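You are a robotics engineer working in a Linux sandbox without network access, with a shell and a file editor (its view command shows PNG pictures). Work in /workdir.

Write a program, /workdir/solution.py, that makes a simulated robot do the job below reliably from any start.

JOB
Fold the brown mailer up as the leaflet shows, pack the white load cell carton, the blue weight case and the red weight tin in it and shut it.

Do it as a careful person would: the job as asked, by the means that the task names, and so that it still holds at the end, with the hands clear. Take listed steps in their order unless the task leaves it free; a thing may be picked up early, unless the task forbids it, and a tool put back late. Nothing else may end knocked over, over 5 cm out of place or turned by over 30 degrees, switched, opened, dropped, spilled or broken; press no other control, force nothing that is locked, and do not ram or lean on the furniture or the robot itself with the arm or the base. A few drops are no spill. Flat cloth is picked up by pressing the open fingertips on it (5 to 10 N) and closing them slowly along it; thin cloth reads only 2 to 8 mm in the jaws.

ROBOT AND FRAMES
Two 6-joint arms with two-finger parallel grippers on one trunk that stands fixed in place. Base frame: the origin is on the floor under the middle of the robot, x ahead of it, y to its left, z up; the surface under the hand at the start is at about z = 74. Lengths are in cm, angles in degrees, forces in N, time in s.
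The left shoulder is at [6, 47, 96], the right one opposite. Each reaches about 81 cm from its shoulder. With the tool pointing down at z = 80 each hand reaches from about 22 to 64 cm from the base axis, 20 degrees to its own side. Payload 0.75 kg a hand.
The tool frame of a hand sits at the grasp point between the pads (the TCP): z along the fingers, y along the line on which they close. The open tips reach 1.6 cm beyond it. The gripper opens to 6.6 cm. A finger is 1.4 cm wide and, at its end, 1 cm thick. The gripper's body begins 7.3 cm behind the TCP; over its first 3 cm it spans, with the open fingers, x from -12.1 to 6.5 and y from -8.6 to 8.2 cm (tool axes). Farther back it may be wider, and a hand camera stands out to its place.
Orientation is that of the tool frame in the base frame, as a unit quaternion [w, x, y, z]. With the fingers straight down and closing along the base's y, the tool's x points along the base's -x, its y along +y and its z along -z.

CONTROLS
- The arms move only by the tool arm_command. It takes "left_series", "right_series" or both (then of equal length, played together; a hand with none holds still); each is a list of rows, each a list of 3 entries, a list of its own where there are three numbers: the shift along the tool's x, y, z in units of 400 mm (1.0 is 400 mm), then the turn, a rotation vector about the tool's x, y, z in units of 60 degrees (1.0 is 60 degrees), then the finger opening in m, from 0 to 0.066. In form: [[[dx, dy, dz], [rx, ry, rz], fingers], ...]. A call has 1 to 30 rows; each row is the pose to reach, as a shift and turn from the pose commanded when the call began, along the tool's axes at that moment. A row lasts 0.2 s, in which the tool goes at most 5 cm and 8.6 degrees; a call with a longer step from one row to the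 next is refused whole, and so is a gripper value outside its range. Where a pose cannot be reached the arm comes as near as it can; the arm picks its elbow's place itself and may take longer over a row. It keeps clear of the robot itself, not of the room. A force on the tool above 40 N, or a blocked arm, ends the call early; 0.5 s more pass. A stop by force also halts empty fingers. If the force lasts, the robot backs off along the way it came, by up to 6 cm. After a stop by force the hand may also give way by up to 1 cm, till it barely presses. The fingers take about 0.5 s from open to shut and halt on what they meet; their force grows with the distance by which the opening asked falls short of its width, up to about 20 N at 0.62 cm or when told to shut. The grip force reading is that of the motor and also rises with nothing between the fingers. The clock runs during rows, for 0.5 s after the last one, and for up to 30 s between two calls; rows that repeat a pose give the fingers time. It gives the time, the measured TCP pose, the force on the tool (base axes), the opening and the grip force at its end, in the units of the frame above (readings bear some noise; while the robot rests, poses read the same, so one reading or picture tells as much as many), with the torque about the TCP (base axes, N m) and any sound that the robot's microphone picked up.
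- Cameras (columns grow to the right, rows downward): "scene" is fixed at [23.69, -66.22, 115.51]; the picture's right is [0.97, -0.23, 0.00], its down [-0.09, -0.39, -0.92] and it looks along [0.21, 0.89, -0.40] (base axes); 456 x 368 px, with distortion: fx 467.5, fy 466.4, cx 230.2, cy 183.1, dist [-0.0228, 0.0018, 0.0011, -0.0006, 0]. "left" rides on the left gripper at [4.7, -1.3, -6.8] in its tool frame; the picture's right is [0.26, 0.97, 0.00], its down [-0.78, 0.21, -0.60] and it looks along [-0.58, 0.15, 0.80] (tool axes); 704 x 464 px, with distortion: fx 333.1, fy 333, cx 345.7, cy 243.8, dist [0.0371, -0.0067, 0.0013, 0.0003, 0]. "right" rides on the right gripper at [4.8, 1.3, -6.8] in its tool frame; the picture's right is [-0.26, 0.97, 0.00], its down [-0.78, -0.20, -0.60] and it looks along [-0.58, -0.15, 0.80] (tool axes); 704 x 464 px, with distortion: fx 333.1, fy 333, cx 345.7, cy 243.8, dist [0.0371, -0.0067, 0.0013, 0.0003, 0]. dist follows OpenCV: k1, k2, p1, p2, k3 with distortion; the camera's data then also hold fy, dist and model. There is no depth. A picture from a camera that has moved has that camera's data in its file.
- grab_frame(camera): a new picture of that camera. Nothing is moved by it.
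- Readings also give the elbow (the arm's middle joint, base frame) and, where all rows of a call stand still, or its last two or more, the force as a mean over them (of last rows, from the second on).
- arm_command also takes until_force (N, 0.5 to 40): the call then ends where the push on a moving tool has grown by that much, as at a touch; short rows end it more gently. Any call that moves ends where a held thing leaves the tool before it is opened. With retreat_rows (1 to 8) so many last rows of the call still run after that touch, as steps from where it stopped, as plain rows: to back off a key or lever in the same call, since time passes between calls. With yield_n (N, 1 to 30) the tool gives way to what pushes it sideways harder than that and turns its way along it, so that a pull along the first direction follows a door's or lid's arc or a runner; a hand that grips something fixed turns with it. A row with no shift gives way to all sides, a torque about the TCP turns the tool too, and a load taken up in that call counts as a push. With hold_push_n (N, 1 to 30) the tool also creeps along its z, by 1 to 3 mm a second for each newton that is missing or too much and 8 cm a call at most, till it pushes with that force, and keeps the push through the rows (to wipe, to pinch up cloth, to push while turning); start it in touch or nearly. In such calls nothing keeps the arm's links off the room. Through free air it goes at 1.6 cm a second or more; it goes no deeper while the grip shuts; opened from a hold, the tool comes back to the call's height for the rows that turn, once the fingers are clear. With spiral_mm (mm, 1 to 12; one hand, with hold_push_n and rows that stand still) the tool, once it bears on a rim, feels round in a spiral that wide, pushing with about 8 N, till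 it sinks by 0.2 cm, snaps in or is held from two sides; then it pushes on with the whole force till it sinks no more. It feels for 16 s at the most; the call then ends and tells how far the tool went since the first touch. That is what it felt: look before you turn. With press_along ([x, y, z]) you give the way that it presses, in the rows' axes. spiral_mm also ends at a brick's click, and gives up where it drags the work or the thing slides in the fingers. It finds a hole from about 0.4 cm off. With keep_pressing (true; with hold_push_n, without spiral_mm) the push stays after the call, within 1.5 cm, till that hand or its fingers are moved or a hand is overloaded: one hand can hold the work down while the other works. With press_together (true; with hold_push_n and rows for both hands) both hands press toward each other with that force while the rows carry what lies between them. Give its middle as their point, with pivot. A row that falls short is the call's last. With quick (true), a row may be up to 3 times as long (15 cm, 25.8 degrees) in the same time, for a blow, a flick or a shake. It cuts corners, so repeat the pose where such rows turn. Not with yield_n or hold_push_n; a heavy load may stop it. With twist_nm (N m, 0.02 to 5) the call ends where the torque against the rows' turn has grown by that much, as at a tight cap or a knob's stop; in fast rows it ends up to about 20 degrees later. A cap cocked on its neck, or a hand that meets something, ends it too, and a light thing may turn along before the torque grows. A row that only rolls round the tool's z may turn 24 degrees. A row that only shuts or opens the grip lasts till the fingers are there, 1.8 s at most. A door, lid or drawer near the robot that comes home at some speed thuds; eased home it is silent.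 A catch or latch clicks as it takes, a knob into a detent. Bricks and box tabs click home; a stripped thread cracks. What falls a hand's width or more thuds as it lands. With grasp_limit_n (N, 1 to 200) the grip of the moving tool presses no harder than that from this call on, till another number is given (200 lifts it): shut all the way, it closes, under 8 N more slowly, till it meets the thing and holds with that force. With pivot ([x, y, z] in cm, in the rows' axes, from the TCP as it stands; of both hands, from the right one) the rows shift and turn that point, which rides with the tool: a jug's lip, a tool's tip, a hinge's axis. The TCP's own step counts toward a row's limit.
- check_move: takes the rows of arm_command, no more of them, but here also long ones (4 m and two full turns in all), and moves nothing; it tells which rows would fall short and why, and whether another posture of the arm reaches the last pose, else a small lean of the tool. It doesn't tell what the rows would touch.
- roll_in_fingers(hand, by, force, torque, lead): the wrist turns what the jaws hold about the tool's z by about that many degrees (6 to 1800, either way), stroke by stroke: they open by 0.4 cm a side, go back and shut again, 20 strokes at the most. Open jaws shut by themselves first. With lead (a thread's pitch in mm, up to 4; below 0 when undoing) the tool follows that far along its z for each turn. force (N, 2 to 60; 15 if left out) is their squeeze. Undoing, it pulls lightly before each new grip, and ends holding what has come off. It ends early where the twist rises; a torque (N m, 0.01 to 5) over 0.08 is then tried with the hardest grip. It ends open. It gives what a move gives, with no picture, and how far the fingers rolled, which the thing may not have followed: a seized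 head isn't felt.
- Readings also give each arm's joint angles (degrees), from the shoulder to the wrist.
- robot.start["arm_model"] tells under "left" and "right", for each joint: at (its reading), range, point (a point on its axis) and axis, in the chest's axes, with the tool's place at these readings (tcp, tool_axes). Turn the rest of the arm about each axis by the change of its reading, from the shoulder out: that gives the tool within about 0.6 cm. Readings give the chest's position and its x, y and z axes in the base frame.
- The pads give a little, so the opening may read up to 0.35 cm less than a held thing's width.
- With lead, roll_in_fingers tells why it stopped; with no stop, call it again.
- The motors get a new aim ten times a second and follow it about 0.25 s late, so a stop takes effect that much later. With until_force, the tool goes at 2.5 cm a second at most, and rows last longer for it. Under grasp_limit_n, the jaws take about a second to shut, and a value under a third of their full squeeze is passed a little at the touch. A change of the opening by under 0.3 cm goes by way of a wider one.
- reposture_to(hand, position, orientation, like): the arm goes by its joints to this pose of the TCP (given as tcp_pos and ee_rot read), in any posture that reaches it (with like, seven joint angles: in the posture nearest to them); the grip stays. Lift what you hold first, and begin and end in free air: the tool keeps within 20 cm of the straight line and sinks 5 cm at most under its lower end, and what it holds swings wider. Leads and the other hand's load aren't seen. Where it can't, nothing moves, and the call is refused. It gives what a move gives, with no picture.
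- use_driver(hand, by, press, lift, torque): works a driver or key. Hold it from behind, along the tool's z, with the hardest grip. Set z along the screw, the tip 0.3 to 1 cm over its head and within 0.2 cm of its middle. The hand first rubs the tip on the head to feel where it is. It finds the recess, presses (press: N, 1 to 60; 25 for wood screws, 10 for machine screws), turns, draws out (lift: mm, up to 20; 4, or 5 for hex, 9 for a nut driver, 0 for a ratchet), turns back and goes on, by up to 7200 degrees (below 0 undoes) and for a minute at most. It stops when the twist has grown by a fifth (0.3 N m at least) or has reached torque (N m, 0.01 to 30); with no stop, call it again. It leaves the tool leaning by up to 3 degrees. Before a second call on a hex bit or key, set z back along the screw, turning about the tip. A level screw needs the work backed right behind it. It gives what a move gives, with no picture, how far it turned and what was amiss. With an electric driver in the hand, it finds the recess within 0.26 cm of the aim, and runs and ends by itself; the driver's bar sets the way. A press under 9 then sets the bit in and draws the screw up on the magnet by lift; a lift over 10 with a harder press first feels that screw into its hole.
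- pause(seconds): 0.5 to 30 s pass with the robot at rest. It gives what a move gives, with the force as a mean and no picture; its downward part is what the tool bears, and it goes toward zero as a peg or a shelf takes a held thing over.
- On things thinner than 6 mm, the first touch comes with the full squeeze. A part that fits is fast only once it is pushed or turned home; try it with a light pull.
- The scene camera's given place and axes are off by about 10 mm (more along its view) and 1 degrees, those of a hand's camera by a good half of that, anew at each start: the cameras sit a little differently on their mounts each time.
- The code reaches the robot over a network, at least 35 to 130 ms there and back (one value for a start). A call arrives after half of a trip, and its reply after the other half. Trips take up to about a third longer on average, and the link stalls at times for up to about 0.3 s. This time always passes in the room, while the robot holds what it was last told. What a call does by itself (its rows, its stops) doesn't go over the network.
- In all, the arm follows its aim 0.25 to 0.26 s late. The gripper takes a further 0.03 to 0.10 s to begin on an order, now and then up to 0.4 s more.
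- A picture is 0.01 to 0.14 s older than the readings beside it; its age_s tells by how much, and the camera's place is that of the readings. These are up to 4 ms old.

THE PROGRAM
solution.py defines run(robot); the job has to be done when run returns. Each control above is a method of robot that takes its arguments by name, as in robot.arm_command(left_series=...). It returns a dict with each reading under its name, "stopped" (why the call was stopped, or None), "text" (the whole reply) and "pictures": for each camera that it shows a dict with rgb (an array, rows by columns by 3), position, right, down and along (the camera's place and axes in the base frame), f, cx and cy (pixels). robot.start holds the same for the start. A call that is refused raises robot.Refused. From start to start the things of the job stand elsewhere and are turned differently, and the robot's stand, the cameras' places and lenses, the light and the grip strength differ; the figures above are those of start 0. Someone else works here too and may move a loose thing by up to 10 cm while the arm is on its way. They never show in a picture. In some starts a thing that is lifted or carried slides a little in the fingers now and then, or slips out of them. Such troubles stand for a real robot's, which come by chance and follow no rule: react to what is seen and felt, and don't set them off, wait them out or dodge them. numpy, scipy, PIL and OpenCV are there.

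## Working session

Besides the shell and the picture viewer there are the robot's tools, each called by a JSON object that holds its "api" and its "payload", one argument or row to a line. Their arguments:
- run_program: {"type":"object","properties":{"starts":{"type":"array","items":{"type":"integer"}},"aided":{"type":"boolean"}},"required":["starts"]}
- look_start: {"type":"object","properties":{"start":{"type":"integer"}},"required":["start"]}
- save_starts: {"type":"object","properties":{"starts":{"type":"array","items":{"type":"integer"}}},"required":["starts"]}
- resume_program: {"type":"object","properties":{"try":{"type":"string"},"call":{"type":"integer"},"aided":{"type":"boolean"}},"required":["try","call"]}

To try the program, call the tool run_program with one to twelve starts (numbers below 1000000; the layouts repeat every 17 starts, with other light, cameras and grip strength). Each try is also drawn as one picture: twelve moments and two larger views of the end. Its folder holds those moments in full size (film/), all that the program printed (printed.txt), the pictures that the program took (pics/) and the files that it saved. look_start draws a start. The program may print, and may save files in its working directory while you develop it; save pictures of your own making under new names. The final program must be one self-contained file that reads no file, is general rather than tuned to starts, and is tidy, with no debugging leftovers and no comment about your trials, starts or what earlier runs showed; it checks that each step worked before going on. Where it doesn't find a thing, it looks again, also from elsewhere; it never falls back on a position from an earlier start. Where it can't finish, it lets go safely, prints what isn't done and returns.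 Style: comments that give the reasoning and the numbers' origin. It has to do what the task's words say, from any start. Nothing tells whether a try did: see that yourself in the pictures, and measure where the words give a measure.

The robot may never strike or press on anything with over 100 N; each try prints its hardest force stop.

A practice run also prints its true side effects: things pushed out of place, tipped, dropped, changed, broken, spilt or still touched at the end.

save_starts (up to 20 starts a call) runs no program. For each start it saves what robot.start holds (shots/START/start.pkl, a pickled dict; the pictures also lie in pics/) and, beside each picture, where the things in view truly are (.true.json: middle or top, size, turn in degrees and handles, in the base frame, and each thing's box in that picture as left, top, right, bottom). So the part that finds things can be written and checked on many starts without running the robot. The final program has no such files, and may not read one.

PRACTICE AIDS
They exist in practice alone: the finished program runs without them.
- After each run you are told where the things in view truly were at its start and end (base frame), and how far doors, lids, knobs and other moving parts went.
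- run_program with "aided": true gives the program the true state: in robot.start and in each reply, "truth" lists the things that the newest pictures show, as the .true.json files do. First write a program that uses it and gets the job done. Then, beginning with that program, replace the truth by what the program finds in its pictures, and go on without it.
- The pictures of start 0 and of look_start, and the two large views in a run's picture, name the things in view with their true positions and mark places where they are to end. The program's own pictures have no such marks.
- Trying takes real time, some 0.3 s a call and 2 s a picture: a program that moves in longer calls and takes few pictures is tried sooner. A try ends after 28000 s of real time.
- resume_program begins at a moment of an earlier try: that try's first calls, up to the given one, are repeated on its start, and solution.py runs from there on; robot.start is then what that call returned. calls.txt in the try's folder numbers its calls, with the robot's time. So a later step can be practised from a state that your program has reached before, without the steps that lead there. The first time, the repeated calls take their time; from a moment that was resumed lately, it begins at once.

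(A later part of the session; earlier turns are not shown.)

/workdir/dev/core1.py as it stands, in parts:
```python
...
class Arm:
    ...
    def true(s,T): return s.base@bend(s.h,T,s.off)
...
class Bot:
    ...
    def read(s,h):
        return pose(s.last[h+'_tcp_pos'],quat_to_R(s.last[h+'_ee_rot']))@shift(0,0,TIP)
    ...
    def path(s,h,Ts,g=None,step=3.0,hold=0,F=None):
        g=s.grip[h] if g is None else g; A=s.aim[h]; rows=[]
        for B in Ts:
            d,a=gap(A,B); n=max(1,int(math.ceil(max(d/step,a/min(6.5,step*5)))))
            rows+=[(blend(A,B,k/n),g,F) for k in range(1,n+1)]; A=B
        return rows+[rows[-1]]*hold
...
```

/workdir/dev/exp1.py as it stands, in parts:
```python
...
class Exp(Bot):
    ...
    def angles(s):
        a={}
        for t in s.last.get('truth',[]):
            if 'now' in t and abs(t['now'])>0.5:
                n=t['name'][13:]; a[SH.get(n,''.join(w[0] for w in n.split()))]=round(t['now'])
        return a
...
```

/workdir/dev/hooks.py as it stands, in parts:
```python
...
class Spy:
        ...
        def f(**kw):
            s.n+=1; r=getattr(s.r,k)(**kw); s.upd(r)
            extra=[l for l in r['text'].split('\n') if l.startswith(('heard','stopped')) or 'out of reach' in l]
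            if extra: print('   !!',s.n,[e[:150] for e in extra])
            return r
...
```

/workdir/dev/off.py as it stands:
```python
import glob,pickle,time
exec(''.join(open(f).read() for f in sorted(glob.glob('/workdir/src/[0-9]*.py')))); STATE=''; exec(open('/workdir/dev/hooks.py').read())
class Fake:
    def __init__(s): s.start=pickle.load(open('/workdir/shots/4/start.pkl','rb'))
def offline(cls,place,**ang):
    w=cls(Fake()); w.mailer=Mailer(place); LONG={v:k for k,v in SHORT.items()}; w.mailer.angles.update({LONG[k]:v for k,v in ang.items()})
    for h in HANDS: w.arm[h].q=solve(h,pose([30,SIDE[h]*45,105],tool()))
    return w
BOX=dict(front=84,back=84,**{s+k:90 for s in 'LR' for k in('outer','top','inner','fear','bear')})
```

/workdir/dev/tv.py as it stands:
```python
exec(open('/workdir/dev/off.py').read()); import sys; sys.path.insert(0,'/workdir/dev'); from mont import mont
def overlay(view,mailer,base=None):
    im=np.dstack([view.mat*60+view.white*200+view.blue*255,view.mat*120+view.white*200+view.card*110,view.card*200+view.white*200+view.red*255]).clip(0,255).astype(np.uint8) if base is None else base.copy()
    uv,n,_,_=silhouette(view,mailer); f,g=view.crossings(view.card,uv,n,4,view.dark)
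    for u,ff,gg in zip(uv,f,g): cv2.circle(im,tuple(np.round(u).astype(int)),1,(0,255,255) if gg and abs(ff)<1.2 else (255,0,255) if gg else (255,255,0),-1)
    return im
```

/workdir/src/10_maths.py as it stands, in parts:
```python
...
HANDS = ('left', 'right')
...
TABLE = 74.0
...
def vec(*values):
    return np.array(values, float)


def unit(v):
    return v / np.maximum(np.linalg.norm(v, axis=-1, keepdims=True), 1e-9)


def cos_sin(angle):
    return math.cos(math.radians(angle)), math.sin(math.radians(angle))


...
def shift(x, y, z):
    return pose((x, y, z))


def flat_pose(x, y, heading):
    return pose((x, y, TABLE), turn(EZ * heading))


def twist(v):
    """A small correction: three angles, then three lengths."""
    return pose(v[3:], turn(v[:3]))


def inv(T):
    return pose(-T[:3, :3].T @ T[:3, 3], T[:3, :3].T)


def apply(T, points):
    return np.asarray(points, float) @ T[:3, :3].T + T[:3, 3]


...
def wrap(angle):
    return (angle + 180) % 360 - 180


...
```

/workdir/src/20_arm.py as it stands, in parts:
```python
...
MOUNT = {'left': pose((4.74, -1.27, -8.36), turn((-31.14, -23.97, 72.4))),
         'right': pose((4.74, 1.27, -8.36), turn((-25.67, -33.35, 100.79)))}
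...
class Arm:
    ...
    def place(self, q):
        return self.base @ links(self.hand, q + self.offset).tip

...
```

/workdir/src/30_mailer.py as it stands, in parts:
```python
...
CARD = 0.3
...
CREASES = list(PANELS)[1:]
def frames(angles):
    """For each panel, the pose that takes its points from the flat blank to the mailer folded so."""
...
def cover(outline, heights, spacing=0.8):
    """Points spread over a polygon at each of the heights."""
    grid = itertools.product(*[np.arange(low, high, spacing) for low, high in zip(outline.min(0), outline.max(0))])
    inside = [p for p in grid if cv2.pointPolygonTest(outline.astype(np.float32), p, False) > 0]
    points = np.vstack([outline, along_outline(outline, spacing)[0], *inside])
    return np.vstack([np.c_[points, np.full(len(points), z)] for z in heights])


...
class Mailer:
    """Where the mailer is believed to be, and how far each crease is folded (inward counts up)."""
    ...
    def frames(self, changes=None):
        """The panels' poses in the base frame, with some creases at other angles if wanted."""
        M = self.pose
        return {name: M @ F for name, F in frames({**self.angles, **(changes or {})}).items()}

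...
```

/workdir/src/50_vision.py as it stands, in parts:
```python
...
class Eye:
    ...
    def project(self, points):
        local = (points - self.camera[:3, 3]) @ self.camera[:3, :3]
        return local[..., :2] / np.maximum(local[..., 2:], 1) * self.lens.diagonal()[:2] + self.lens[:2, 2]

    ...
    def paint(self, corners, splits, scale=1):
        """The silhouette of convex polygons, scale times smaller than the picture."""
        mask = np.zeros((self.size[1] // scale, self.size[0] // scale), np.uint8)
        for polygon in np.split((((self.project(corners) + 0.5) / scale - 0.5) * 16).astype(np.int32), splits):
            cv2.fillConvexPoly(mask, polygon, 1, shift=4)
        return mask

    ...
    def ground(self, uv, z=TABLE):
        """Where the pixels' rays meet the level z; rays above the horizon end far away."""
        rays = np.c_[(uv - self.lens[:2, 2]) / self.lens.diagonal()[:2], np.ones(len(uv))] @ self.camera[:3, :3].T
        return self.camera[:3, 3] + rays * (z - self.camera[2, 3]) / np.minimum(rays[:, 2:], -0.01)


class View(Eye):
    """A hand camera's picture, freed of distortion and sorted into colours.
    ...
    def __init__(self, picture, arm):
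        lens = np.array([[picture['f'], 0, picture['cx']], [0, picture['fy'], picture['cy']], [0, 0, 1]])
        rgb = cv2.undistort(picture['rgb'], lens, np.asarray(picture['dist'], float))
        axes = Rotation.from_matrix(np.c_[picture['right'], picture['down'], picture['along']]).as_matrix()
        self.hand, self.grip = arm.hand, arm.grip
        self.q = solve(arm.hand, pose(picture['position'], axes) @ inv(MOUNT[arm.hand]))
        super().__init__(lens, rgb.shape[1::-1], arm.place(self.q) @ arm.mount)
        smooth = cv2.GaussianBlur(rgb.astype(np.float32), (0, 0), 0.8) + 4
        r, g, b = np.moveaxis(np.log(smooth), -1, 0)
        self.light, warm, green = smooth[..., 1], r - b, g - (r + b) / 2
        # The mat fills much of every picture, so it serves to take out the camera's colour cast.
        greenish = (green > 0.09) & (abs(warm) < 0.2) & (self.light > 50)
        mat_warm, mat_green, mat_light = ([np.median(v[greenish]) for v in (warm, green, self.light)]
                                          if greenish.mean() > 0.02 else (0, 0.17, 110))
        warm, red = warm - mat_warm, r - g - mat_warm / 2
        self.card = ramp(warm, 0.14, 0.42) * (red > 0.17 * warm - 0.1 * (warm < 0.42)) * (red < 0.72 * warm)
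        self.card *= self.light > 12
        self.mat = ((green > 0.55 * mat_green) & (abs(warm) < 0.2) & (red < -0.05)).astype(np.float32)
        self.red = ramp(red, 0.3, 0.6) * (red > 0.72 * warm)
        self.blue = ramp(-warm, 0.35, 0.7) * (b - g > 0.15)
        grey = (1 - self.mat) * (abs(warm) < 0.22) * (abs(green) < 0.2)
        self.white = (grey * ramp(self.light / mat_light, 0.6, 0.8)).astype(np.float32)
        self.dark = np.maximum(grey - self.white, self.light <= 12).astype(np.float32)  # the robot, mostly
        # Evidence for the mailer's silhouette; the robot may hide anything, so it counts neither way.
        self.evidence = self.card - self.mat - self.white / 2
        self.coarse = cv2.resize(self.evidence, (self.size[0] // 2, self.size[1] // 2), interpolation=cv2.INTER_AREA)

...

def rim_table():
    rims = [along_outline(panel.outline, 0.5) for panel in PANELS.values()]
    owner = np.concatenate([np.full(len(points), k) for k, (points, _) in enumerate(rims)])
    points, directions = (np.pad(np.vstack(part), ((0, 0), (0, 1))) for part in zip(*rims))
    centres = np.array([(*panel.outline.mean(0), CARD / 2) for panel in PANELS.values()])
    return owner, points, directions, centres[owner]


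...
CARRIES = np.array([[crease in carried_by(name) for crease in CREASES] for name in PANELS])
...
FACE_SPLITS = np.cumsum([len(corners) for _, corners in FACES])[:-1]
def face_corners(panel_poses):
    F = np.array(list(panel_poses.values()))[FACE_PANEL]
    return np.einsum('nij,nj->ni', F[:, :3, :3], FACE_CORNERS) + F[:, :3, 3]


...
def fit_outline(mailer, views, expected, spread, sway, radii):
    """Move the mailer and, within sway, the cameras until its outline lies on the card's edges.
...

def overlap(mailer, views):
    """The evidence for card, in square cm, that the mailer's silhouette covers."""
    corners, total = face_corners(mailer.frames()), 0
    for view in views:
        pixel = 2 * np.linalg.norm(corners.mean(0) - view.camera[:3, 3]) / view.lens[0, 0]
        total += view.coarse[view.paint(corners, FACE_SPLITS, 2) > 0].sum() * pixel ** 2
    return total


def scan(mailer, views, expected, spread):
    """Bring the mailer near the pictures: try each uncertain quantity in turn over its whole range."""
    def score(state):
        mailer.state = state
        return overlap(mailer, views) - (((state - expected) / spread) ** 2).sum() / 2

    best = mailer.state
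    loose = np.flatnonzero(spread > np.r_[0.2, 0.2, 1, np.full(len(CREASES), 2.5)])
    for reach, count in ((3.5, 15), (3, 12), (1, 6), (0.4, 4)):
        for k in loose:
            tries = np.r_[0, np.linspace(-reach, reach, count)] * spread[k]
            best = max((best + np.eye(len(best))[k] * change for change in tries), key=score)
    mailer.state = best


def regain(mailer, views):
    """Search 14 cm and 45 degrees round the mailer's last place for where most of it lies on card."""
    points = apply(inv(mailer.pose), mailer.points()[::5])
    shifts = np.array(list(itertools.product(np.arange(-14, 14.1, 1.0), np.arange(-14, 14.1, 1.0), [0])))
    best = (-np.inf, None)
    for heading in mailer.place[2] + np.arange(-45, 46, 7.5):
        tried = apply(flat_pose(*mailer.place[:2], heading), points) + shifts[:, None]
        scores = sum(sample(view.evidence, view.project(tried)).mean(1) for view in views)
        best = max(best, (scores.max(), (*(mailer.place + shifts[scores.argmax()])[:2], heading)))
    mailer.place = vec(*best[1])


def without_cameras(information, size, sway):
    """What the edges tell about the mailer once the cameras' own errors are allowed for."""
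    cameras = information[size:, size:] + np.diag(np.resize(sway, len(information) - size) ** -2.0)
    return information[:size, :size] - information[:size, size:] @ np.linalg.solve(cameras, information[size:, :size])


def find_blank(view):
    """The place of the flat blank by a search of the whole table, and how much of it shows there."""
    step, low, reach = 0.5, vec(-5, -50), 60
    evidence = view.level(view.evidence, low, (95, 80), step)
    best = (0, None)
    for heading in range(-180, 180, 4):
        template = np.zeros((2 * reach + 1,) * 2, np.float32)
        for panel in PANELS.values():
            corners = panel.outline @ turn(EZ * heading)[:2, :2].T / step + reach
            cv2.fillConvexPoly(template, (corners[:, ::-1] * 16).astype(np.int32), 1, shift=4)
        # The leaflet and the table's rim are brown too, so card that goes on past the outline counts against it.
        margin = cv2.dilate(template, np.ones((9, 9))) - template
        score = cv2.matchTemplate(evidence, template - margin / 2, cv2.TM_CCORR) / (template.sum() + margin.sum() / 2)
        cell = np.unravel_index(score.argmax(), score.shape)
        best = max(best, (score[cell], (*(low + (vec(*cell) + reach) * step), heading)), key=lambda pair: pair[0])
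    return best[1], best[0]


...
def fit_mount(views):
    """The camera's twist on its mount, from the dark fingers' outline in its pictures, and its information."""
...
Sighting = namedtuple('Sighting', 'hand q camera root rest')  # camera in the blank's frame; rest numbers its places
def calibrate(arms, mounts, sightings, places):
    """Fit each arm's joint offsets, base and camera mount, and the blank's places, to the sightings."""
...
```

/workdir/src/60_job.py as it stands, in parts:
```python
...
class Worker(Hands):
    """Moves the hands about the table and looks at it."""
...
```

View /workdir/pics/m.png

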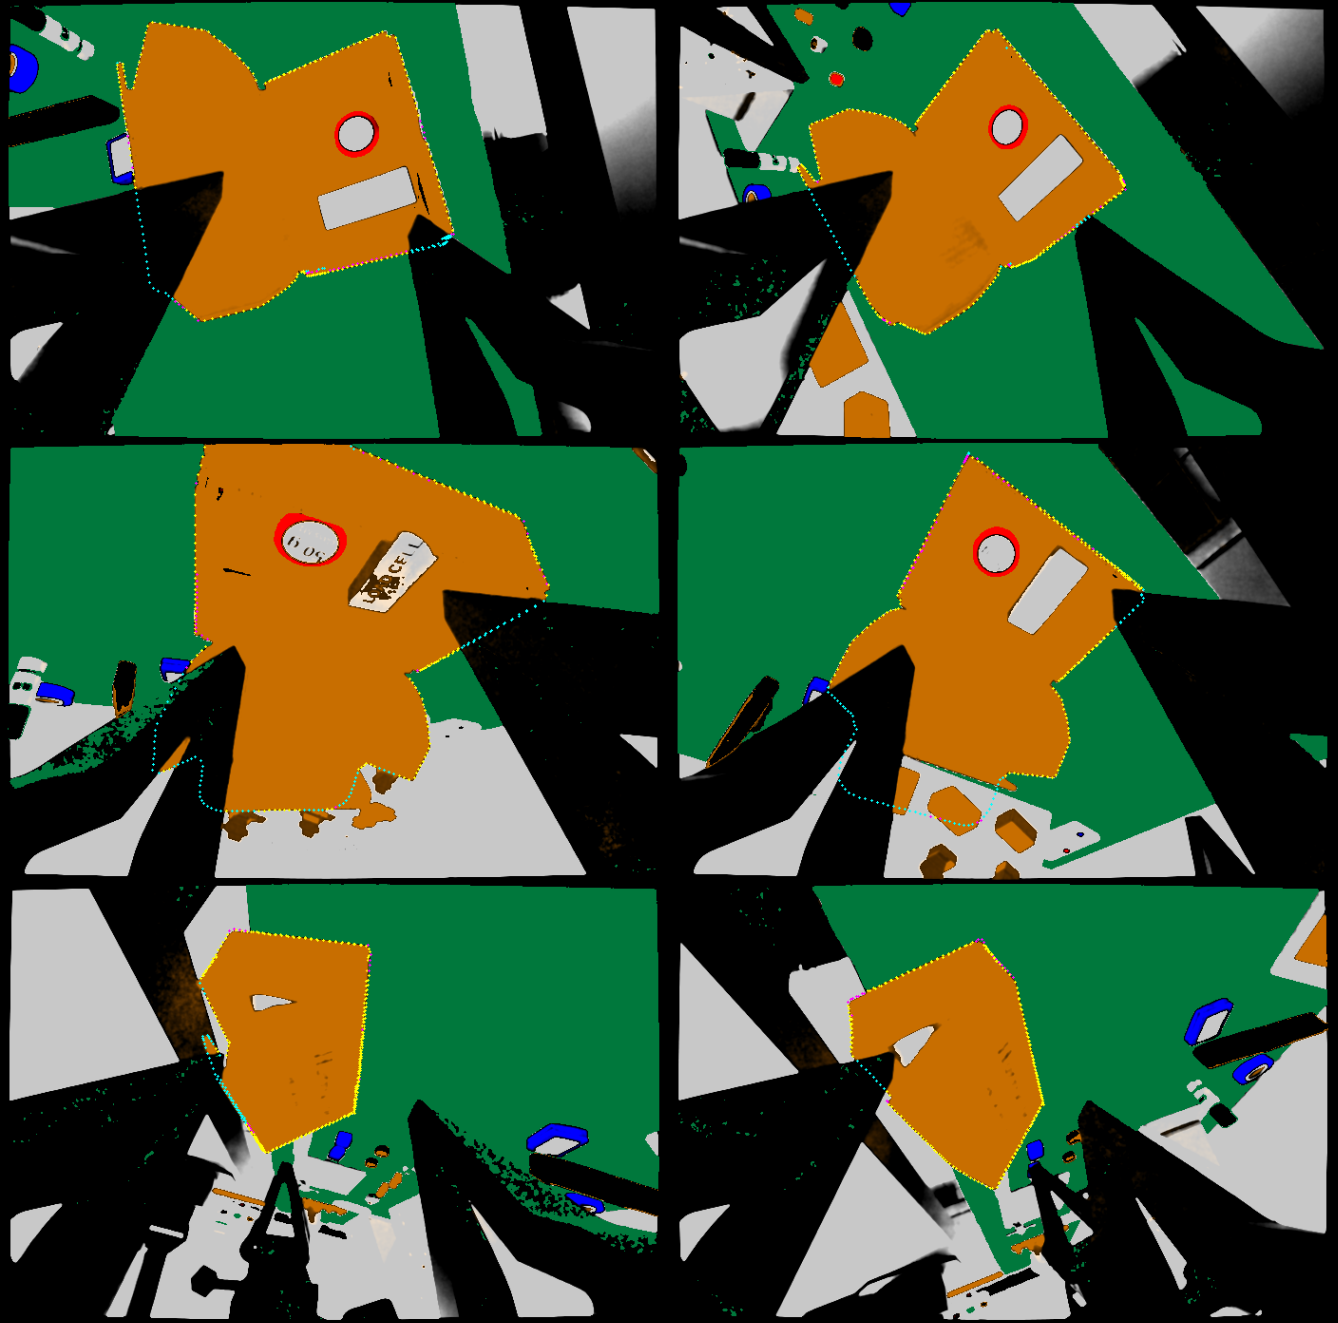

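```bash
cd /workdir; python - <<'EOF'
p='/workdir/src/50_vision.py'; s=open(p).read()
s=s.replace("self.card - self.mat - self.white / 2","self.card - self.mat - self.white")
a=s.index('def scan('); b=s.index('def regain(')
s=s[:a]+'''def track(mailer, views, expected, spread):
    """Fit the mailer to the views. Returns how uncertain each quantity still is, and the outline's share that fits.

    Edges only pull from close by, so each uncertain quantity is first tried over its whole range, parents
    before their flaps. A flap may then cover for an error of its parent; the next round puts it back.
    """
    def score(state):
        mailer.state = state
        return overlap(mailer, views) - (((state - expected) / spread) ** 2).sum() * 0.7

    size, cameras = len(spread), [view.camera for view in views]
    loose = np.flatnonzero(spread > np.r_[0.2, 0.2, 1, np.full(len(CREASES), 3)])
    for stage in range(3):
        best = mailer.state
        for k in np.r_[loose[loose < 6], loose] if stage == 0 else loose[loose >= 3]:
            centre = expected[k] if k >= 3 else best[k]
            values = np.r_[best[k], centre + np.linspace(-3, 3, 13 if k < 3 else 25) * spread[k]]
            best = max((np.where(np.arange(size) == k, value, best) for value in values), key=score)
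        mailer.state = best
        for view, camera in zip(views, cameras):
            view.camera = camera
        information, share = fit_outline(mailer, views, expected, spread, SWAY, (12, 6, 4) if stage < 2 else (5, 3, 3))
    return doubts(information, spread), share


'''+s[b:]
a=s.index('def without_cameras('); b=s.index('def find_blank(')
s=s[:a]+'''def doubts(information, spread):
    """The standard deviations that are left of spread after edges with this information."""
    sways = np.resize(SWAY, len(information) - len(spread))
    return np.sqrt(np.linalg.inv(information + np.diag(np.r_[spread, sways] ** -2.0)).diagonal()[:len(spread)])


'''+s[b:]
s=s.replace('''def rim_table():''','''SWAY = vec(0.15, 0.15, 0.15, 0.08, 0.08, 0.08)  # a calibrated camera's twist from where it is thought to be


def rim_table():''')
open(p,'w').write(s)
EOF
cat > /tmp/t.py <<'EOF'
exec(open('/workdir/dev/tv.py').read()); w=Worker(Fake())
for h,c in pickle.load(open('dev/cal4.pkl','rb')).items(): a=w.arm[h]; a.offset,a.base,a.mount=c
rng=np.random.default_rng(0)
for f in('046_start4/views_a','046_start4/views_b','047_start4/views_c'):
    D=pickle.load(open(f'runs/{f}.pkl','rb')); true=np.r_[D[0]['place']+(.1,.2,.8),[D[0]['ang'][k] for k in CREASES]]
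    sp=np.r_[1,1,4,[{'lid':12,'tuck':15,'left wing':15,'right wing':15,'front':2.5,'back':2.5}.get(k,.5) for k in CREASES]]; I=np.flatnonzero(sp>.9)
    for use in([0],[1],[0,1]):
      E=[]
      for rep in range(6):
        V=[View(D[k]['p'],w.arm[D[k]['h']]) for k in use]; m=Mailer((0,0,0)); m.state=e=true+sp*rng.normal(size=19).clip(-2,2); t0=time.time()
        sd,share=track(m,V,e,sp); E.append(np.r_[abs(m.state-true)[I],share])
      print(f[-1],use,f'{time.time()-t0:.1f}s',np.max(E,0)[:-1].round(1),'sd',sd[I].round(1),np.min(E,0)[-1].round(2))
    V=[View(D[0]['p'],w.arm[D[0]['h']])]; m.state=true+np.r_[8,-6,20,np.zeros(16)]; t0=time.time(); regain(m,V); print('regain',m.place-true[:3],time.time()-t0)
EOF
python /tmp/t.py
```

```text
a [0] 0.8s [ 0.4  0.1  0.2  4.1  2.2  2.  37.8  2.1 30.6] sd [0.2 0.1 0.2 1.1 1.2 1.5 4.3 0.7 3.3] 0.76
a [1] 0.8s [ 0.3  0.1  0.3  3.8  2.2 21.7  5.2  2.  22. ] sd [0.1 0.1 0.2 0.6 0.8 1.3 0.6 0.6 8.7] 0.69
a [0, 1] 1.1s [ 0.   0.   0.2  0.4  5.8 51.8 29.9  1.5 34.5] sd [0.1 0.1 0.1 0.5 0.7 1.  2.6 0.5 2.9] 0.58
regain [11. -5. 65.] 1.0911951065063477
b [0] 0.8s [ 0.1  0.1  0.2  0.6  1.1  1.  35.3  1.4  4.1] sd [0.1 0.1 0.2 0.5 1.  1.5 0.8 1.9 2.4] 0.72
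b [1] 0.7s [ 0.1  0.1  0.1  1.5  5.2 43.7 20.7 16.1  3.4] sd [ 0.1  0.1  0.2  0.9  1.3  1.6 10.3 13.   1.1] 0.63
b [0, 1] 1.0s [0.1 0.1 0.2 0.4 1.5 1.4 0.8 4.5 1. ] sd [0.1 0.1 0.1 0.4 0.6 1.  0.4 1.6 0.7] 0.82
regain [19.  8.  5.] 1.2041285037994385
c [0] 0.8s [ 0.   0.2  0.7  0.3  2.2  1.8 34.7 25.  28.4] sd [ 0.1  0.1  0.2  0.6  0.5  0.7  1.1  3.5 13.1] 0.77
c [1] 0.7s [ 0.2  0.2  0.1  1.   1.   0.2  0.3 30.  27.3] sd [ 0.1  0.1  0.2  0.6  0.4  0.5  0.5 15.  13. ] 0.91
c [0, 1] 1.1s [ 0.1  0.2  0.1  0.6  1.2  0.4  0.6 14.8 20.2] sd [ 0.1  0.1  0.2  0.4  0.3  0.4  0.4  3.6 10.3] 0.91
regain [ 0.  -1.  -2.5] 1.3266468048095703
```

```bash
cd /workdir; python - <<'EOF'
p='/workdir/src/50_vision.py'; s=open(p).read()
a=s.index('def regain('); b=s.index('def doubts(')
s=s[:a]+'''def regain(mailer, views):
    """Search 14 cm and 45 degrees round the mailer's last place for where it covers most card."""
    def score(place):
        mailer.place = place
        return overlap(mailer, views)

    shifts = itertools.product(range(-14, 15, 2), range(-14, 15, 2), range(-45, 46, 15))
    mailer.place = max(mailer.place + np.array(list(shifts)), key=score)


'''+s[b:]
s=s.replace('''            best = max((np.where(np.arange(size) == k, value, best) for value in values), key=score)
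''','''            flaps = np.r_[[False] * 3, CARRIES[1:, k - 3]] if k >= 3 else np.zeros(size, bool)
            bases = [best, np.where(flaps, expected, best)][:1 + (flaps[loose].sum() > 1)]
            best = max((np.where(np.arange(size) == k, value, base) for base in bases for value in values), key=score)
''')
s=s.replace("A flap may then cover for an error of its parent; the next round puts it back.","A flap may then cover for an error of its parent, so a parent is also tried with its\n    flaps put back, and there are three rounds.")
open(p,'w').write(s)
EOF
python /tmp/t.py
```

```text
a [0] 0.9s [ 0.4  0.1  0.2  4.1  2.2  2.  37.8  2.1 30.6] sd [0.2 0.1 0.2 1.1 1.2 1.5 4.3 0.7 3.3] 0.76
a [1] 0.9s [ 0.3  0.1  0.3  3.8  2.2 21.7  5.2  2.  22. ] sd [0.1 0.1 0.2 0.6 0.8 1.3 0.6 0.6 8.7] 0.69
a [0, 1] 0.8s [ 0.   0.   0.2  0.4  5.9 47.4 29.9  1.5 32.8] sd [0.1 0.1 0.1 0.5 0.7 1.  2.6 0.5 2.9] 0.59
regain [ 0. -0.  5.] 1.6001954078674316
b [0] 0.6s [ 0.1  0.1  0.2  0.6  1.4  2.9 12.3 11.3  3.1] sd [0.1 0.1 0.2 0.5 1.  1.5 0.8 1.9 2.4] 0.65
b [1] 0.6s [ 0.1  0.1  0.2  1.5  5.2 43.7 20.7 16.1  3.4] sd [ 0.1  0.1  0.2  0.9  1.3  1.6 10.3 13.   1.1] 0.63
b [0, 1] 0.9s [0.  0.1 0.2 0.4 1.5 1.4 0.8 4.5 1. ] sd [0.1 0.1 0.1 0.4 0.6 1.  0.4 1.6 0.7] 0.82
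regain [20.  8. 20.] 1.7355983257293701
c [0] 0.6s [ 0.   0.2  0.7  0.3  2.2  1.8 34.8 25.  28.4] sd [ 0.1  0.1  0.2  0.6  0.5  0.7  1.1  3.5 13.1] 0.76
c [1] 0.6s [ 0.2  0.2  0.1  1.   1.   0.2  0.3 30.  27.3] sd [ 0.1  0.1  0.2  0.6  0.4  0.5  0.5 15.  13. ] 0.91
c [0, 1] 1.1s [ 0.1  0.2  0.1  0.6  1.2  0.4  0.6 14.8 20.2] sd [ 0.1  0.1  0.2  0.4  0.3  0.4  0.4  3.6 10.3] 0.91
regain [ 0. -0.  5.] 1.62803053855896
```

```bash
cd /workdir; python - <<'EOF'
p='/workdir/src/50_vision.py'; s=open(p).read()
a=s.index('def overlap('); b=s.index('def track(')
s=s[:a]+'''def overlap(mailer, views):
    """The evidence for card that the mailer's silhouette covers; 30 coarse pixels make about a square cm."""
    corners = face_corners(mailer.frames())
    return sum(view.coarse[view.paint(corners, FACE_SPLITS, 2) > 0].sum() for view in views) / 30


'''+s[b:]
open(p,'w').write(s)
EOF
python /tmp/t.py
```

```text
a [0] 0.6s [ 0.4  0.1  0.1  4.1  1.9  2.  29.5  2.  30.6] sd [0.1 0.1 0.2 1.1 1.2 1.5 2.7 0.7 3.3] 0.79
a [1] 0.6s [0.3 0.1 0.2 3.2 2.3 2.4 0.6 1.9 2.9] sd [0.1 0.1 0.2 0.6 0.8 1.3 0.6 0.6 4.5] 0.86
a [0, 1] 1.1s [ 0.1  0.   0.1  0.4  2.8  3.4  0.5  1.5 29. ] sd [0.1 0.1 0.1 0.5 0.6 1.  0.4 0.5 2.6] 0.84
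regain [ 0. -0.  5.] 1.9844317436218262
b [0] 0.8s [0.1 0.1 0.2 0.6 1.3 1.3 0.9 2.  4.7] sd [0.1 0.1 0.2 0.5 1.  1.5 0.8 1.9 2.4] 0.8
b [1] 0.6s [0.1 0.  0.2 1.3 0.7 1.3 1.1 4.  0.9] sd [0.1 0.1 0.2 0.9 0.7 1.4 0.6 2.9 0.7] 0.82
b [0, 1] 1.4s [0.  0.1 0.2 0.4 1.  1.4 0.9 2.5 0.9] sd [0.1 0.1 0.1 0.4 0.6 1.  0.4 1.6 0.7] 0.82
regain [ 0. -0.  5.] 2.3611345291137695
c [0] 0.9s [ 0.   0.2  0.7  0.4  2.3  1.8 37.4 30.6 28.5] sd [ 0.1  0.1  0.2  0.6  0.5  0.7  1.1  3.5 13.1] 0.76
c [1] 0.8s [ 0.2  0.2  0.1  1.   1.   0.2  0.3 30.  27.3] sd [ 0.1  0.1  0.2  0.6  0.4  0.5  0.5 15.  13. ] 0.91
c [0, 1] 0.8s [ 0.1  0.2  0.1  0.6  1.2  0.4  0.5 15.8 44.1] sd [ 0.1  0.1  0.2  0.4  0.3  0.4  0.4  3.5 10.3] 0.91
regain [ 0. -0.  5.] 1.7752037048339844
```

```bash
cd /workdir; python - <<'EOF'
p='/workdir/src/50_vision.py'; s=open(p).read()
s=s.replace('''    for stage in range(3):
        best = mailer.state
''','''    rivals = np.zeros(size)
    for stage in range(3):
        best = mailer.state
''')
s=s.replace('''            best = max((np.where(np.arange(size) == k, value, base) for base in bases for value in values), key=score)
''','''            states = np.array([np.where(np.arange(size) == k, value, base) for base in bases for value in values])
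            scores = np.array([score(state) for state in states])
            best = states[scores.argmax()]
            # A flap seen edge on or against other card fits about as well at other angles.
            rivals[k] = np.average((states[:, k] - best[k]) ** 2, weights=np.exp((scores - scores.max()) / 1.5)) ** 0.5
''')
s=s.replace("    return doubts(information, spread), share\n","    rivals[:3] = 0\n    return np.maximum(doubts(information, spread), rivals), share\n")
open(p,'w').write(s)
EOF
cat > src/55_table.py <<'EOF'


# ---------------------------------------------------------------------------------------------- the table

ITEM_HEIGHT = 1.7
BEARINGS = np.array([cos_sin(angle) for angle in range(0, 360, 10)])


class Item:
    """One of the things to pack, and where it was last seen: x, y and the heading of its length."""

    def __init__(self, name, colour, length, width):
        self.name, self.colour, self.length, self.width = name, colour, length, width
        self.round = length == width
        square = np.array([(1, 1), (-1, 1), (-1, -1), (1, -1)])
        self.outline = (BEARINGS if self.round else square) * vec(length, width) / 2
        self.place, self.level = None, 0.0  # level: how far above the table it stands

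    def points(self, place=None):
        T = shift(0, 0, self.level) @ flat_pose(*(self.place if place is None else place))
        return apply(T, cover(self.outline, (0.3, ITEM_HEIGHT - CARD / 2), 0.7))

    def candidates(self, view):
        """The places of all blobs in the view that have this item's colour and size, each with its misfit."""
        mask = cv2.morphologyEx((getattr(view, self.colour) > 0.5).astype(np.uint8), cv2.MORPH_CLOSE, np.ones((3, 3)))
        prism = np.vstack([np.c_[self.outline, np.full(len(self.outline), self.level + z)] for z in (0.1, ITEM_HEIGHT)])
        for contour in cv2.findContours(mask, cv2.RETR_LIST, cv2.CHAIN_APPROX_SIMPLE)[0]:
            hull = cv2.convexHull(contour)
            footprint = view.ground(hull[:, 0], TABLE + self.level + ITEM_HEIGHT * 0.7)[:, :2].astype(np.float32)
            distance = np.linalg.norm(np.r_[footprint.mean(0), TABLE] - view.camera[:3, 3])
            if distance > 55 or not 0.55 < cv2.contourArea(footprint) / (self.length * self.width) < 2:
                continue
            # All three have a white top or label, which tape rolls and spacers lack.
            inside = cv2.fillConvexPoly(np.zeros_like(mask), hull, 1) > 0
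            if view.white[inside].mean() < (0.75 if self.colour == 'white' else 0.12):
                continue
            if self.colour == 'white' and (view.red + view.blue)[cv2.dilate(inside.astype(np.uint8), np.ones((7, 7))) > 0].mean() > 0.08:
                continue
            centre, sides, angle = cv2.minAreaRect(footprint)
            extents = (hull[:, 0] @ BEARINGS.T).max(0) + 0.5
            fit = least_squares(lambda place: ((view.project(apply(flat_pose(*place), prism)) @ BEARINGS.T).max(0) - extents)
                                * distance / view.lens[0, 0], (*centre, angle + 90 * (sides[0] < sides[1])),
                                loss='soft_l1', f_scale=0.2, x_scale=(1, 1, 15))
            yield math.sqrt((fit.fun ** 2).mean()), fit.x
EOF
cat > /tmp/t.py <<'EOF'
exec(open('/workdir/dev/tv.py').read())
import os
def calib(name):
    L=[l for l in pickle.load(open(f'runs/{name}/log.pkl','rb')) if l[0]=='scene' or l[2][l[0]+'_gripper_width']>6.4]; w=Worker(Fake()); f=f'dev/cal_{name}.pkl'
    if not os.path.exists(f):
        V=[View(p,w.arm[c]) for c,p,r,_ in L if c!='scene'][-24:] if name[:3]!='004' else [View(p,w.arm[c]) for c,p,r,_ in L if c!='scene'][::3]; mounts={h:fit_mount([v for v in V if v.hand==h][:4]) for h in HANDS}; S=[]
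        for h in HANDS: w.arm[h].mount=MOUNT[h]@twist(mounts[h][0])
        for v in V:
            v.camera=w.arm[v.hand].place(v.q)@w.arm[v.hand].mount; place,sc=find_blank(v)
            if sc<.3: continue
            m=Mailer(place); info,share=fit_outline(m,[v],m.state,np.full(19,1e-3),vec(4,4,4,2,2,2),(30,20,12,8,5,3,3))
            if share>.6: cov=np.linalg.inv(info[19:,19:]+np.eye(6)*.05)+np.diag(vec(.1,.1,.1,.05,.05,.05)**2); S.append(Sighting(v.hand,v.q,inv(m.pose)@v.camera,np.linalg.cholesky(np.linalg.inv(cov)).T,0)); last=m.place
        calibrate(w.arm,mounts,S,[last]); pickle.dump({h:(a.offset,a.base,a.mount) for h,a in w.arm.items()},open(f,'wb'))
    for h,c in pickle.load(open(f,'rb')).items(): a=w.arm[h]; a.offset,a.base,a.mount=c
    return w,L
ITEMS=[Item('white load cell carton','white',8.8,3.4),Item('blue weight case','blue',5.6,4.4),Item('red weight tin','red',4.4,4.4)]
for name in('045_start3','045_start10','045_start14','004_start4'):
    w,L=calib(name); T={t['name']:t for l in L for t in l[3] or []}; R={i.name:[] for i in ITEMS}
    for c,p,r,_ in L[-24:]:
        if c=='scene': continue
        v=View(p,w.arm[c])
        for it in ITEMS:
            t=T[it.name]
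            for mis,pl in it.candidates(v):
                d=np.linalg.norm(pl[:2]-t['centre'][:2]); tilt=math.degrees(math.acos(unit(v.camera[:3,3]-t['centre'])[2]))
                if d<3 or mis<.4: R[it.name].append(f"{mis:.2f}:{d:.1f}/{0 if it.round else abs(wrap(2*(pl[2]-t['yaw']))/2):.0f}@{tilt:.0f}" if d<3 else f'FALSE{mis:.2f}{pl[:2].round()}')
    for k,v in R.items(): print(name[4:],k[:4],' '.join(v[:14]),[x for x in v[14:] if 'F' in x])
EOF
python /tmp/t.py
```

```text
start3 whit 0.32:0.2/1@43 0.26:0.7/5@57 0.81:1.4/37@59 0.19:0.2/0@26 2.26:1.0/19@42 0.22:0.2/1@44 0.21:0.3/1@41 0.88:0.5/4@32 1.26:1.2/19@31 0.11:0.3/0@23 0.74:0.2/5@35 1.92:0.5/0@22 0.89:0.5/4@10 0.10:0.2/1@23 []
start3 blue 0.85:0.3/2@46 1.46:1.1/12@40 1.80:2.1/90@38 0.71:0.3/2@5 0.22:0.1/0@5 0.77:0.1/1@22 0.26:0.5/1@26 []
start3 red  0.46:0.2/0@20 0.10:0.2/0@20 0.41:0.5/0@36 0.56:0.1/0@33 0.13:0.7/0@33 []
start10 whit 0.61:0.3/1@47 0.22:0.4/2@43 0.79:0.1/2@48 0.57:0.5/2@53 1.44:0.3/9@58 1.54:0.7/0@41 0.08:0.2/0@50 0.44:0.1/0@59 0.04:0.2/1@29 0.10:0.1/0@49 0.04:0.2/0@48 []
start10 blue 0.89:0.4/2@43 0.34:0.3/2@40 0.99:0.4/6@47 1.14:0.7/18@49 0.66:0.6/6@44 0.84:0.3/78@52 1.05:0.9/64@52 1.14:0.3/5@32 0.33:0.2/2@32 0.29:0.1/1@44 0.95:1.3/2@31 0.68:0.3/2@32 0.81:0.7/1@14 0.19:0.3/1@14 []
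start10 red  0.17:0.2/0@39 0.60:0.1/0@37 0.53:0.2/0@62 0.15:0.1/0@39 0.60:0.1/0@23 0.10:0.2/0@23 0.14:0.2/0@38 0.48:0.1/0@26 0.60:0.5/0@23 0.08:0.3/0@23 0.47:0.3/0@20 0.07:0.2/0@20 0.48:0.5/0@21 []
start14 whit 0.16:0.5/1@49 0.06:0.4/1@42 0.11:0.3/1@52 0.07:0.3/1@36 []
start14 blue 0.45:0.4/2@40 1.19:0.8/22@31 0.24:0.3/2@31 0.27:0.3/3@41 1.06:1.4/2@43 0.23:0.2/0@43 []
start14 red  0.22:0.1/0@53 0.52:0.5/0@23 0.06:0.3/0@23 0.61:1.0/0@36 0.09:0.3/0@36 0.04:0.2/0@11 []Traceback (most recent call last):
  File "/tmp/t.py", line 18, in <module>
    w,L=calib(name); T={t['name']:t for l in L for t in l[3] or []}; R={i.name:[] for i in ITEMS}
                                                        ^^^^^^^^^^
ValueError: The truth value of an array with more than one element is ambiguous. Use a.any() or a.all()
```

```bash
cd /workdir; for r in 015 024 025 028 029 030 031 033 034 035 036 037 038 042; do echo "== $r"; sed -n '/^def run(robot)/,$p' runs/${r}_start4/solution.py | cut -c1-330; done; cat dev/core1.py | sed -n '60,120p' | cut -c1-220
```

```text
== 015
def run(robot):
    b=Exp(robot); b.shot('left')
    def tow(p,d,f,label):
        R=tool(0); b.sync()
        b.go('left',[*p,4],R,g=0); b.go('left',[*p,0.5],R,hold=1)
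        b.move('left',b.aim['left'],hold=4,learn=False,hold_push_n=f); b.say('press','left')
        b.go('left',[p[0]+d[0],p[1]+d[1],0.5],R,step=0.6,hold=1,learn=False,hold_push_n=f); b.say(label,'left')
        print('   cmd-read',b.cmd['left'][:3,3]-b.read('left')[:3,3])
        b.up('left',4,learn=False);print('   cmd-read',b.cmd['left'][:3,3]-b.read('left')[:3,3])
    tow((-4.3,20.1),(7,0),2,'tow')
    b.sync(); print(b.M0[:2]); d=apply(inv(b.M0),V(36,8,74))[:2]
    tow((0,0),d,3,'shift')
    b.up('left',4); b.shot('left'); b.sync(); print(b.M0[:2])
    b.go('left',[14,16,12],tool(0))
    b.hold('right',[-2,-2],nat(40,-115))
    b.ckpt('held')
== 024
def run(robot):
    b=Exp(robot); h='left'; K='Lwing lid back'
    G=pose([18,9.6,.15],rz(-10)@tool(0,90,90))
    A=np.array([(0,0,48),(20,0,35),(40,0,20),(60,0,10),(100,-5,0),(115,-15,0),(130,-33,0),(150,-62,0)])
    ang=lambda a:dict(back=a,lid=np.interp(a,A[:,0],A[:,1]),Lwing=np.interp(a,A[:,0],A[:,2]))
    Tof=lambda a: frames(ang(a))['Lwing']@G; Pof=lambda a: spot(ang(a),'back',11.42,5)
    swing(b,h,Tof,V(5.65,0,.15),V(0,-1,0),Pof,list(range(0,151,10))+[150,150],17,K=K,every=2)
    b.shot('left'); b.shot('scene'); b.wait(20); b.say('held',h,K); b.ckpt('over')
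    b.move(h,*[b.M0@Tof(a) for a in (140,130,120,110)],b.M0@frames(dict(back=88,lid=-22,Lwing=5))['Lwing']@G,step=1)
    b.move(h,b.aim[h],g=3,hold=3); b.move(h,b.aim[h]@shift(0,0,-6),step=1); b.shot('scene'); b.say('free',h,K); b.ckpt('back')
== 025
def run(robot):
    b=Exp(robot); h='left'; K='lid back front'
    G=pose([18,9.6,.15],rz(-10)@tool(0,90,90))
    A=np.array([(0,0,48),(20,0,35),(40,0,20),(60,0,10),(100,-5,0),(115,-15,0),(130,-33,0),(150,-62,0)])
    ang=lambda a:dict(back=a,lid=np.interp(a,A[:,0],A[:,1]),Lwing=np.interp(a,A[:,0],A[:,2]))
    Tof=lambda a: frames(ang(a))['Lwing']@G; L=frames(dict(back=84,lid=-27,Lwing=10))['Lwing']@G
    b.move(h,b.M0@blend(Tof(150),L,.5)@shift(0,0,0),b.M0@L,step=0.7); b.say('back',h,K)
    b.up('right',5); b.say('unheld',h,K)
    b.move(h,pose([40.5,7,74],np.eye(3))@L,step=0.7,hold=1); b.say('dragged',h,K)
    b.move(h,b.aim[h],g=3,hold=3); b.move(h,b.aim[h]@shift(0,0,-6),step=1); b.shot('scene'); b.sync(); print(b.M0[:2,3]); b.say('free',h,K)
    b.go('right',(0,-6.5,9),tool(140,18,-150)); b.hold('right',(2.8,-6.5),tool(180,18,-150),f=16); b.sync()
    b.via(h,[((-2,22,16),tool(-40,45,110)),((-12,10,12),tool(-90,0,0))],g=0); b.ckpt('pre_front')
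    geo=flap(b,h,(-5.65,3.5),180,5.7,17,-90,K,az2=145)
    b.shot('scene'); b.wait(20); b.say('held',h,K)
    b.move(h,*[b.M0@geo(a)[0] for a in range(140,70,-10)],step=1); b.move(h,shift(-1,0,4)@b.aim[h]); b.shot('scene'); b.say('free',h,K); b.ckpt('front')
== 028
def run(robot):
    b=Exp(robot); h='left'; K='lid back front'
    G=pose([18,9.6,.15],rz(-10)@tool(0,90,90))
    A=np.array([(0,0,48),(20,0,35),(40,0,20),(60,0,10),(100,-5,0),(115,-15,0),(130,-33,0),(150,-62,0)])
    ang=lambda a:dict(back=a,lid=np.interp(a,A[:,0],A[:,1]),Lwing=np.interp(a,A[:,0],A[:,2]))
    Tof=lambda a: frames(ang(a))['Lwing']@G; L=frames(dict(back=84,lid=-27,Lwing=10))['Lwing']@G
    b.move(h,b.M0@blend(Tof(150),L,.5)@shift(0,0,0),b.M0@L,step=0.7)
    b.up('right',5)
    b.move(h,pose([42,7,74],np.eye(3))@L,step=0.7,hold=1)
    b.move(h,b.aim[h],g=3,hold=3); b.move(h,b.aim[h]@shift(0,0,-6),step=1); b.shot('scene'); b.sync(); print(b.M0[:2,3]); b.say('free',h,K)
    b.go('right',(-2,-10,8),tool(68,33,-100)); b.hold('right',(2,-10),tool(68,33,-78),f=16); b.sync()
    b.via(h,[((-2,22,16),tool(-40,45,110)),((-12,10,12),tool(-90,0,0))],g=0); b.ckpt('pre_front')
    geo=flap(b,h,(-5.65,-6),180,5.7,17,-90,K)
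    b.shot('scene'); b.wait(20); b.say('held',h,K)
    b.move(h,*[b.M0@geo(a)[0] for a in range(140,70,-10)],step=1); b.move(h,shift(-1,0,4)@b.aim[h]); b.shot('scene'); b.say('free',h,K); b.ckpt('front')
== 029
def run(robot):
    b=Exp(robot); b.held=('right',b.aim['right'],16,b.tip('right')[:3,3])
    back_wall(b); b.ckpt('back'); front_wall(b); b.ckpt('front'); ears(b,'L'); b.shot('scene'); b.ckpt('earsL')
== 030
def run(robot):
    b=Exp(robot); K='front back lid Lfear Lbear Lwing Rbear'
    b.up('right',8)
    for i in range(6):
        b.shot('scene'); b.upd(b.last); print(round(b.last['time_s']),{k:round(b.ang[k],1) for k in K.split() if k in b.seen}); b.wait(30 if i>0 else 10)
== 031
def run(robot):
    b=Exp(robot); h,o='right','left'
    b.up(h,8); b.fly(h,b.W(h,(-4,-20,12),tool(170,30,-90)),z=86)
    b.hold(o,(0,4),tool(90,22,92),f=14); b.sync()
    ear(b,h,'Rbear',tool(140,33,-115),'Rbear back'); b.sync()
    ear(b,h,'Rfear',tool(170,30,-78),'Rfear front'); b.shot('scene'); b.sync(); b.say('ears',h); b.ckpt('earsR')
    T=side(b,'R',lean0=6)
    b.move(h,T,g=3,hold=3); b.up(h,8); b.shot('scene'); b.say('free',h); b.shot('right'); b.ckpt('sideR')
== 033
def run(robot):
    b=Exp(robot); h,o='right','left'; K='Router Rtop Rinner front back'
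    side(b,'R',lean0=6,end=210); b.ckpt('r210')
    T=side(b,'R',lean0=6,start=210)
    for g,dz in ((.9,.2),(.8,.4),(.6,.6),(.3,.8)):
        b.play({h:[(shift(0,0,-dz)@T,g,V(0,0,-2))]*3},learn=False); b.shot('scene'); b.say(f'{g}',h,K)
    b.move(h,b.aim[h],g=3,hold=3); b.up(h,8); b.shot('scene'); b.say('free',h); b.shot('right'); b.ckpt('sideR')
== 034
def run(robot):
    b=Exp(robot); h,o='right','left'; K='Router Rtop Rinner'
    T=side(b,'R',lean0=6,start=210,end=250)
    R=tool(0,0,0)
    for g,z in ((2.0,1.2),(1.6,.9),(1.3,.8),(1.0,.8),(.7,.8),(1.0,.8),(1.3,.8),(1.6,.8),(2.5,.8)):
        T=b.M0@pose([0,-(8.97-g/2 if g>1 else 8.5),z],R); b.both(h,[(T,g,V(0,0,-5))]*5); b.shot('scene'); b.say(f'{g} {b.last[h+"_gripper_force"]} '+tab(b,'R'),h,K)
    b.move(h,b.aim[h],g=3,hold=3); b.up(h,8); b.shot('scene'); b.say('free',h); b.shot('right'); b.ckpt('sideR')
== 035
def run(robot):
    b=Exp(robot); h,o='right','left'; K='Router Rtop Rinner front back'; b.sync()
    print([k for k in b.last if not k.startswith(('left','right'))]); print([t for t in b.last['truth'] if 'right wall top' in t['name'] or 'right inner' in t['name']])
    R=tool(0,8,-90)
    b.go(h,(0,-8.3,8),R,g=0,hold=2); b.go(h,(0,-8.3,6.6),R,step=.5,hold=1)
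    for f in (4,10,16,22):
        b.go(h,(0,-8.3,6.1),R,F=V(0,0,-f),hold=4,learn=False); b.shot('scene'); b.say(f'{f}',h,K)
    b.up(h,6); b.shot('scene'); b.say('free',h,K)
    b.up(o,12); b.go(o,(0,14,18),tool(90,22,92)); b.go(h,(0,-4,10),tool(-90,25,-90)); b.shot('right'); b.go(h,(-3,-2,10),tool(0,10,-90)); b.shot('right')
    b.go(h,(0,-20,18),tool(0,10,-90)); b.go(o,(0,-1,8),tool(-90,25,90)); b.shot('left');b.go(o,(0,1,7),tool(-90,25,90)); b.shot('left')
== 036
def run(robot):
    b=Exp(robot); h,o='right','left'; K='Router Rtop Rinner front back'; b.sync(); R=tool(0,8,-90)
    b.go(h,(0,-8.3,8),R,g=0,hold=2); b.go(h,(0,-8.3,6.6),R,step=.5,hold=1)
    for f in (10,18): b.go(h,(0,-8.3,6.1),R,F=V(0,0,-f),hold=4,learn=False)
    b.up(h,3); b.up(o,10); b.fly(o,b.W(o,(0,20,12),tool(0))); b.shot('scene'); b.sync()
    pinch(b,h); b.sync(); b.ckpt('pinchR')
    side(b,'L',end=250); latch(b,'L'); b.shot('scene'); b.say('free',o); b.ckpt('sideL')
== 037
def run(robot):
    b=Exp(robot); h,o='right','left'
    side(b,'L',end=250); latch(b,'L'); b.shot('scene'); b.say('free',o); b.ckpt('sideL')
== 038
def run(robot):
    b=Exp(robot); h,o='right','left'; b.sync()
    b.fly(o,b.W(o,(-3,22,14),tool(0))); drag(b,h,(35,9))
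    l=pick(b,h,'W'); put(b,h,'W',(44,-21),0,l,3.4,z=78)
    l=pick(b,h,'B'); put(b,h,'B',(60,-24),90,l,4.4,z=78)
    b.fly(h,b.W(h,(0,-8.5,8.5),tool(0)),g=3,z=84); pinch(b,h); b.held=None; drag(b,h,(35,0)); b.ckpt('parked')
    for k,p,w in (('B',(2.6,-2.5),5.6),('R',(-2.1,-2.7),4.4),('W',(.4,3.55),3.4)):
        l=pick(b,h,k,k=='B'); put(b,h,k,apply(b.M0,V(*p,0)),b.things['brown mailer']['yaw']+90,l,w,floor=.3); b.shot('right'); b.sync()
        t=b.things[ITEMS[k][0]]; print(k,apply(inv(b.M0),V(*t['centre'])),t['yaw'],t['tilt'],b.M0[:2,3]); b.shot('scene')
    b.ckpt('packed')
== 042
def run(robot):
    b=Exp(robot); K='back lid Lwing Rwing tuck'
    b.up('right',2); b.move('right',shift(0,-18,0)@b.aim['right'])
    b.fly('left',b.W('left',(3,22,18),tool(0,30,90)),z=92)
    pack(b,'W',(.4,3.55),0,3.4); pack(b,'R',(-1,-3),0,4.4); b.ckpt('packed')
    crease(b,'right','tuck',pose([26,-5.2,.15],rz(20)@tool(180,90,-90)),[dict(tuck=50,lid=-48),dict(tuck=110,lid=-45),dict(tuck=163,lid=-40),dict(tuck=100,lid=-46)],K)
    crease(b,'right','Rwing',pose([17.6,-10.5,.15],rz(15)@tool(0,90,-90)),[dict(Rwing=50,lid=-46),dict(Rwing=118,lid=-30),dict(Rwing=72,lid=-38)],K)
    b.fly('right',b.W('right',(5,-22,18),tool(0,30,-90)),z=96)
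    crease(b,'left','Lwing',pose([17.6,10.5,.15],rz(-15)@tool(0,90,90)),[dict(Lwing=50,lid=-38),dict(Lwing=118,lid=-30),dict(Lwing=105,lid=8),dict(Lwing=75,lid=-4)],K)
    b.ckpt('creased')
    shut2(b)
    return D@T
def jac(h,T):
    q,P,A,_=chain(h,T); return np.r_[np.cross(A,T[:3,3]-P).T,A.T]
def joint_diff(h,A,B):
    J=jac(h,A); W=np.diag([1,1,1,20,20,20.]); J=W@J
    e=W@np.r_[B[:3,3]-A[:3,3],rotvec(B[:3,:3]@A[:3,:3].T)]
    return np.degrees(np.linalg.solve(J.T@J+np.eye(6)*0.3,J.T@e))
STIFF=V(43,265,227,10,37,10)
class Arm:
    def __init__(s,h):
        s.h=h; s.off=np.zeros(6); s.base=np.eye(4); s.way=np.zeros(6)
        s.play=V(0.08,0.8,0.3,0.18,0.2,0.18); s.bias=V(0,0.6,-0.2,0,0.2,0)
    def true(s,T): return s.base@bend(s.h,T,s.off)
    def motor(s,T): return bend(s.h,inv(s.base)@T,-s.off)
    def lag(s): return s.bias-s.play*s.way
class Bot:
    def __init__(s, robot):
        s.r=robot; s.last=robot.start; s.arm={h:Arm(h) for h in HANDS}
        s.cmd={h:s.read(h) for h in HANDS}
        s.grip={h:min(6.6,s.last[h+'_gripper_width']) for h in HANDS}
        s.aim={h:s.read(h) for h in HANDS}
    def read(s,h):
        return pose(s.last[h+'_tcp_pos'],quat_to_R(s.last[h+'_ee_rot']))@shift(0,0,TIP)
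    def tip(s,h): return s.arm[h].true(s.read(h))
    def play(s,series,learn=True,**kw):
        n=max(len(v) for v in series.values())
        for i in range(0,n,30):
            args={};cmds={}
            for h,v in series.items():
                a=s.arm[h]; B=inv(s.cmd[h]@shift(0,0,-TIP)); rows=[]; cmds[h]=[s.cmd[h]]
                for k in range(i,min(n,i+30)):
                    T,g,F=v[min(k,len(v)-1)]
                    a.way=np.clip(a.way+joint_diff(h,s.aim[h],T)/0.1,-1,1); s.aim[h]=T
                    X=a.motor(T); dq=-a.lag()
                    if F is not None: dq=dq+np.degrees((jac(h,X)[:len(F)].T@F)/100/STIFF)
                    X=bend(h,X,dq)
                    d,t=gap(cmds[h][-1]@shift(0,0,-TIP),X@shift(0,0,-TIP)); X=blend(cmds[h][-1],X,min(1,4.8/max(d,1e-6),8.4/max(t,1e-6)))
                    cmds[h].append(X); D=B@X@shift(0,0,-TIP); s.grip[h]=g
                    rows.append([(D[:3,3]/40).tolist(),(np.degrees(rotvec(D[:3,:3]))/60).tolist(),float(np.clip(g/100,0,0.066))])
                args[h+'_series']=rows
            s.last=s.r.arm_command(**args,**kw)
            for h in series: s.cmd[h]=cmds[h][-1]
            extra=[l for l in s.last['text'].split('\n') if not l.startswith(('left_','right_','chest','time','left joints','right joints','stops so far')) and "as much as was asked" not in l]
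            if extra: print('   !!',[e[:170] for e in extra])
            if s.last['stopped'] or any('out of reach' in l for l in extra):
                for h in series: s.cmd[h]=s.read(h); s.aim[h]=s.tip(h)
                if 'left the tool' not in str(s.last['stopped']): raise RuntimeError('stop')
                return False
        if learn:
            for h in series:
                a=s.arm[h]; e=joint_diff(h,s.cmd[h],s.read(h))
                a.bias+=0.6*(e-a.lag())
        return True
    def path(s,h,Ts,g=None,step=3.0,hold=0,F=None):
        g=s.grip[h] if g is None else g; A=s.aim[h]; rows=[]
        for B in Ts:
            d,a=gap(A,B); n=max(1,int(math.ceil(max(d/step,a/min(6.5,step*5)))))
            rows+=[(blend(A,B,k/n),g,F) for k in range(1,n+1)]; A=B
        return rows+[rows[-1]]*hold
    def move(s,h,*Ts,g=None,step=3.0,hold=0,F=None,**kw):
        return s.play({h:s.path(h,Ts,g,step,hold,F)},**kw)
```

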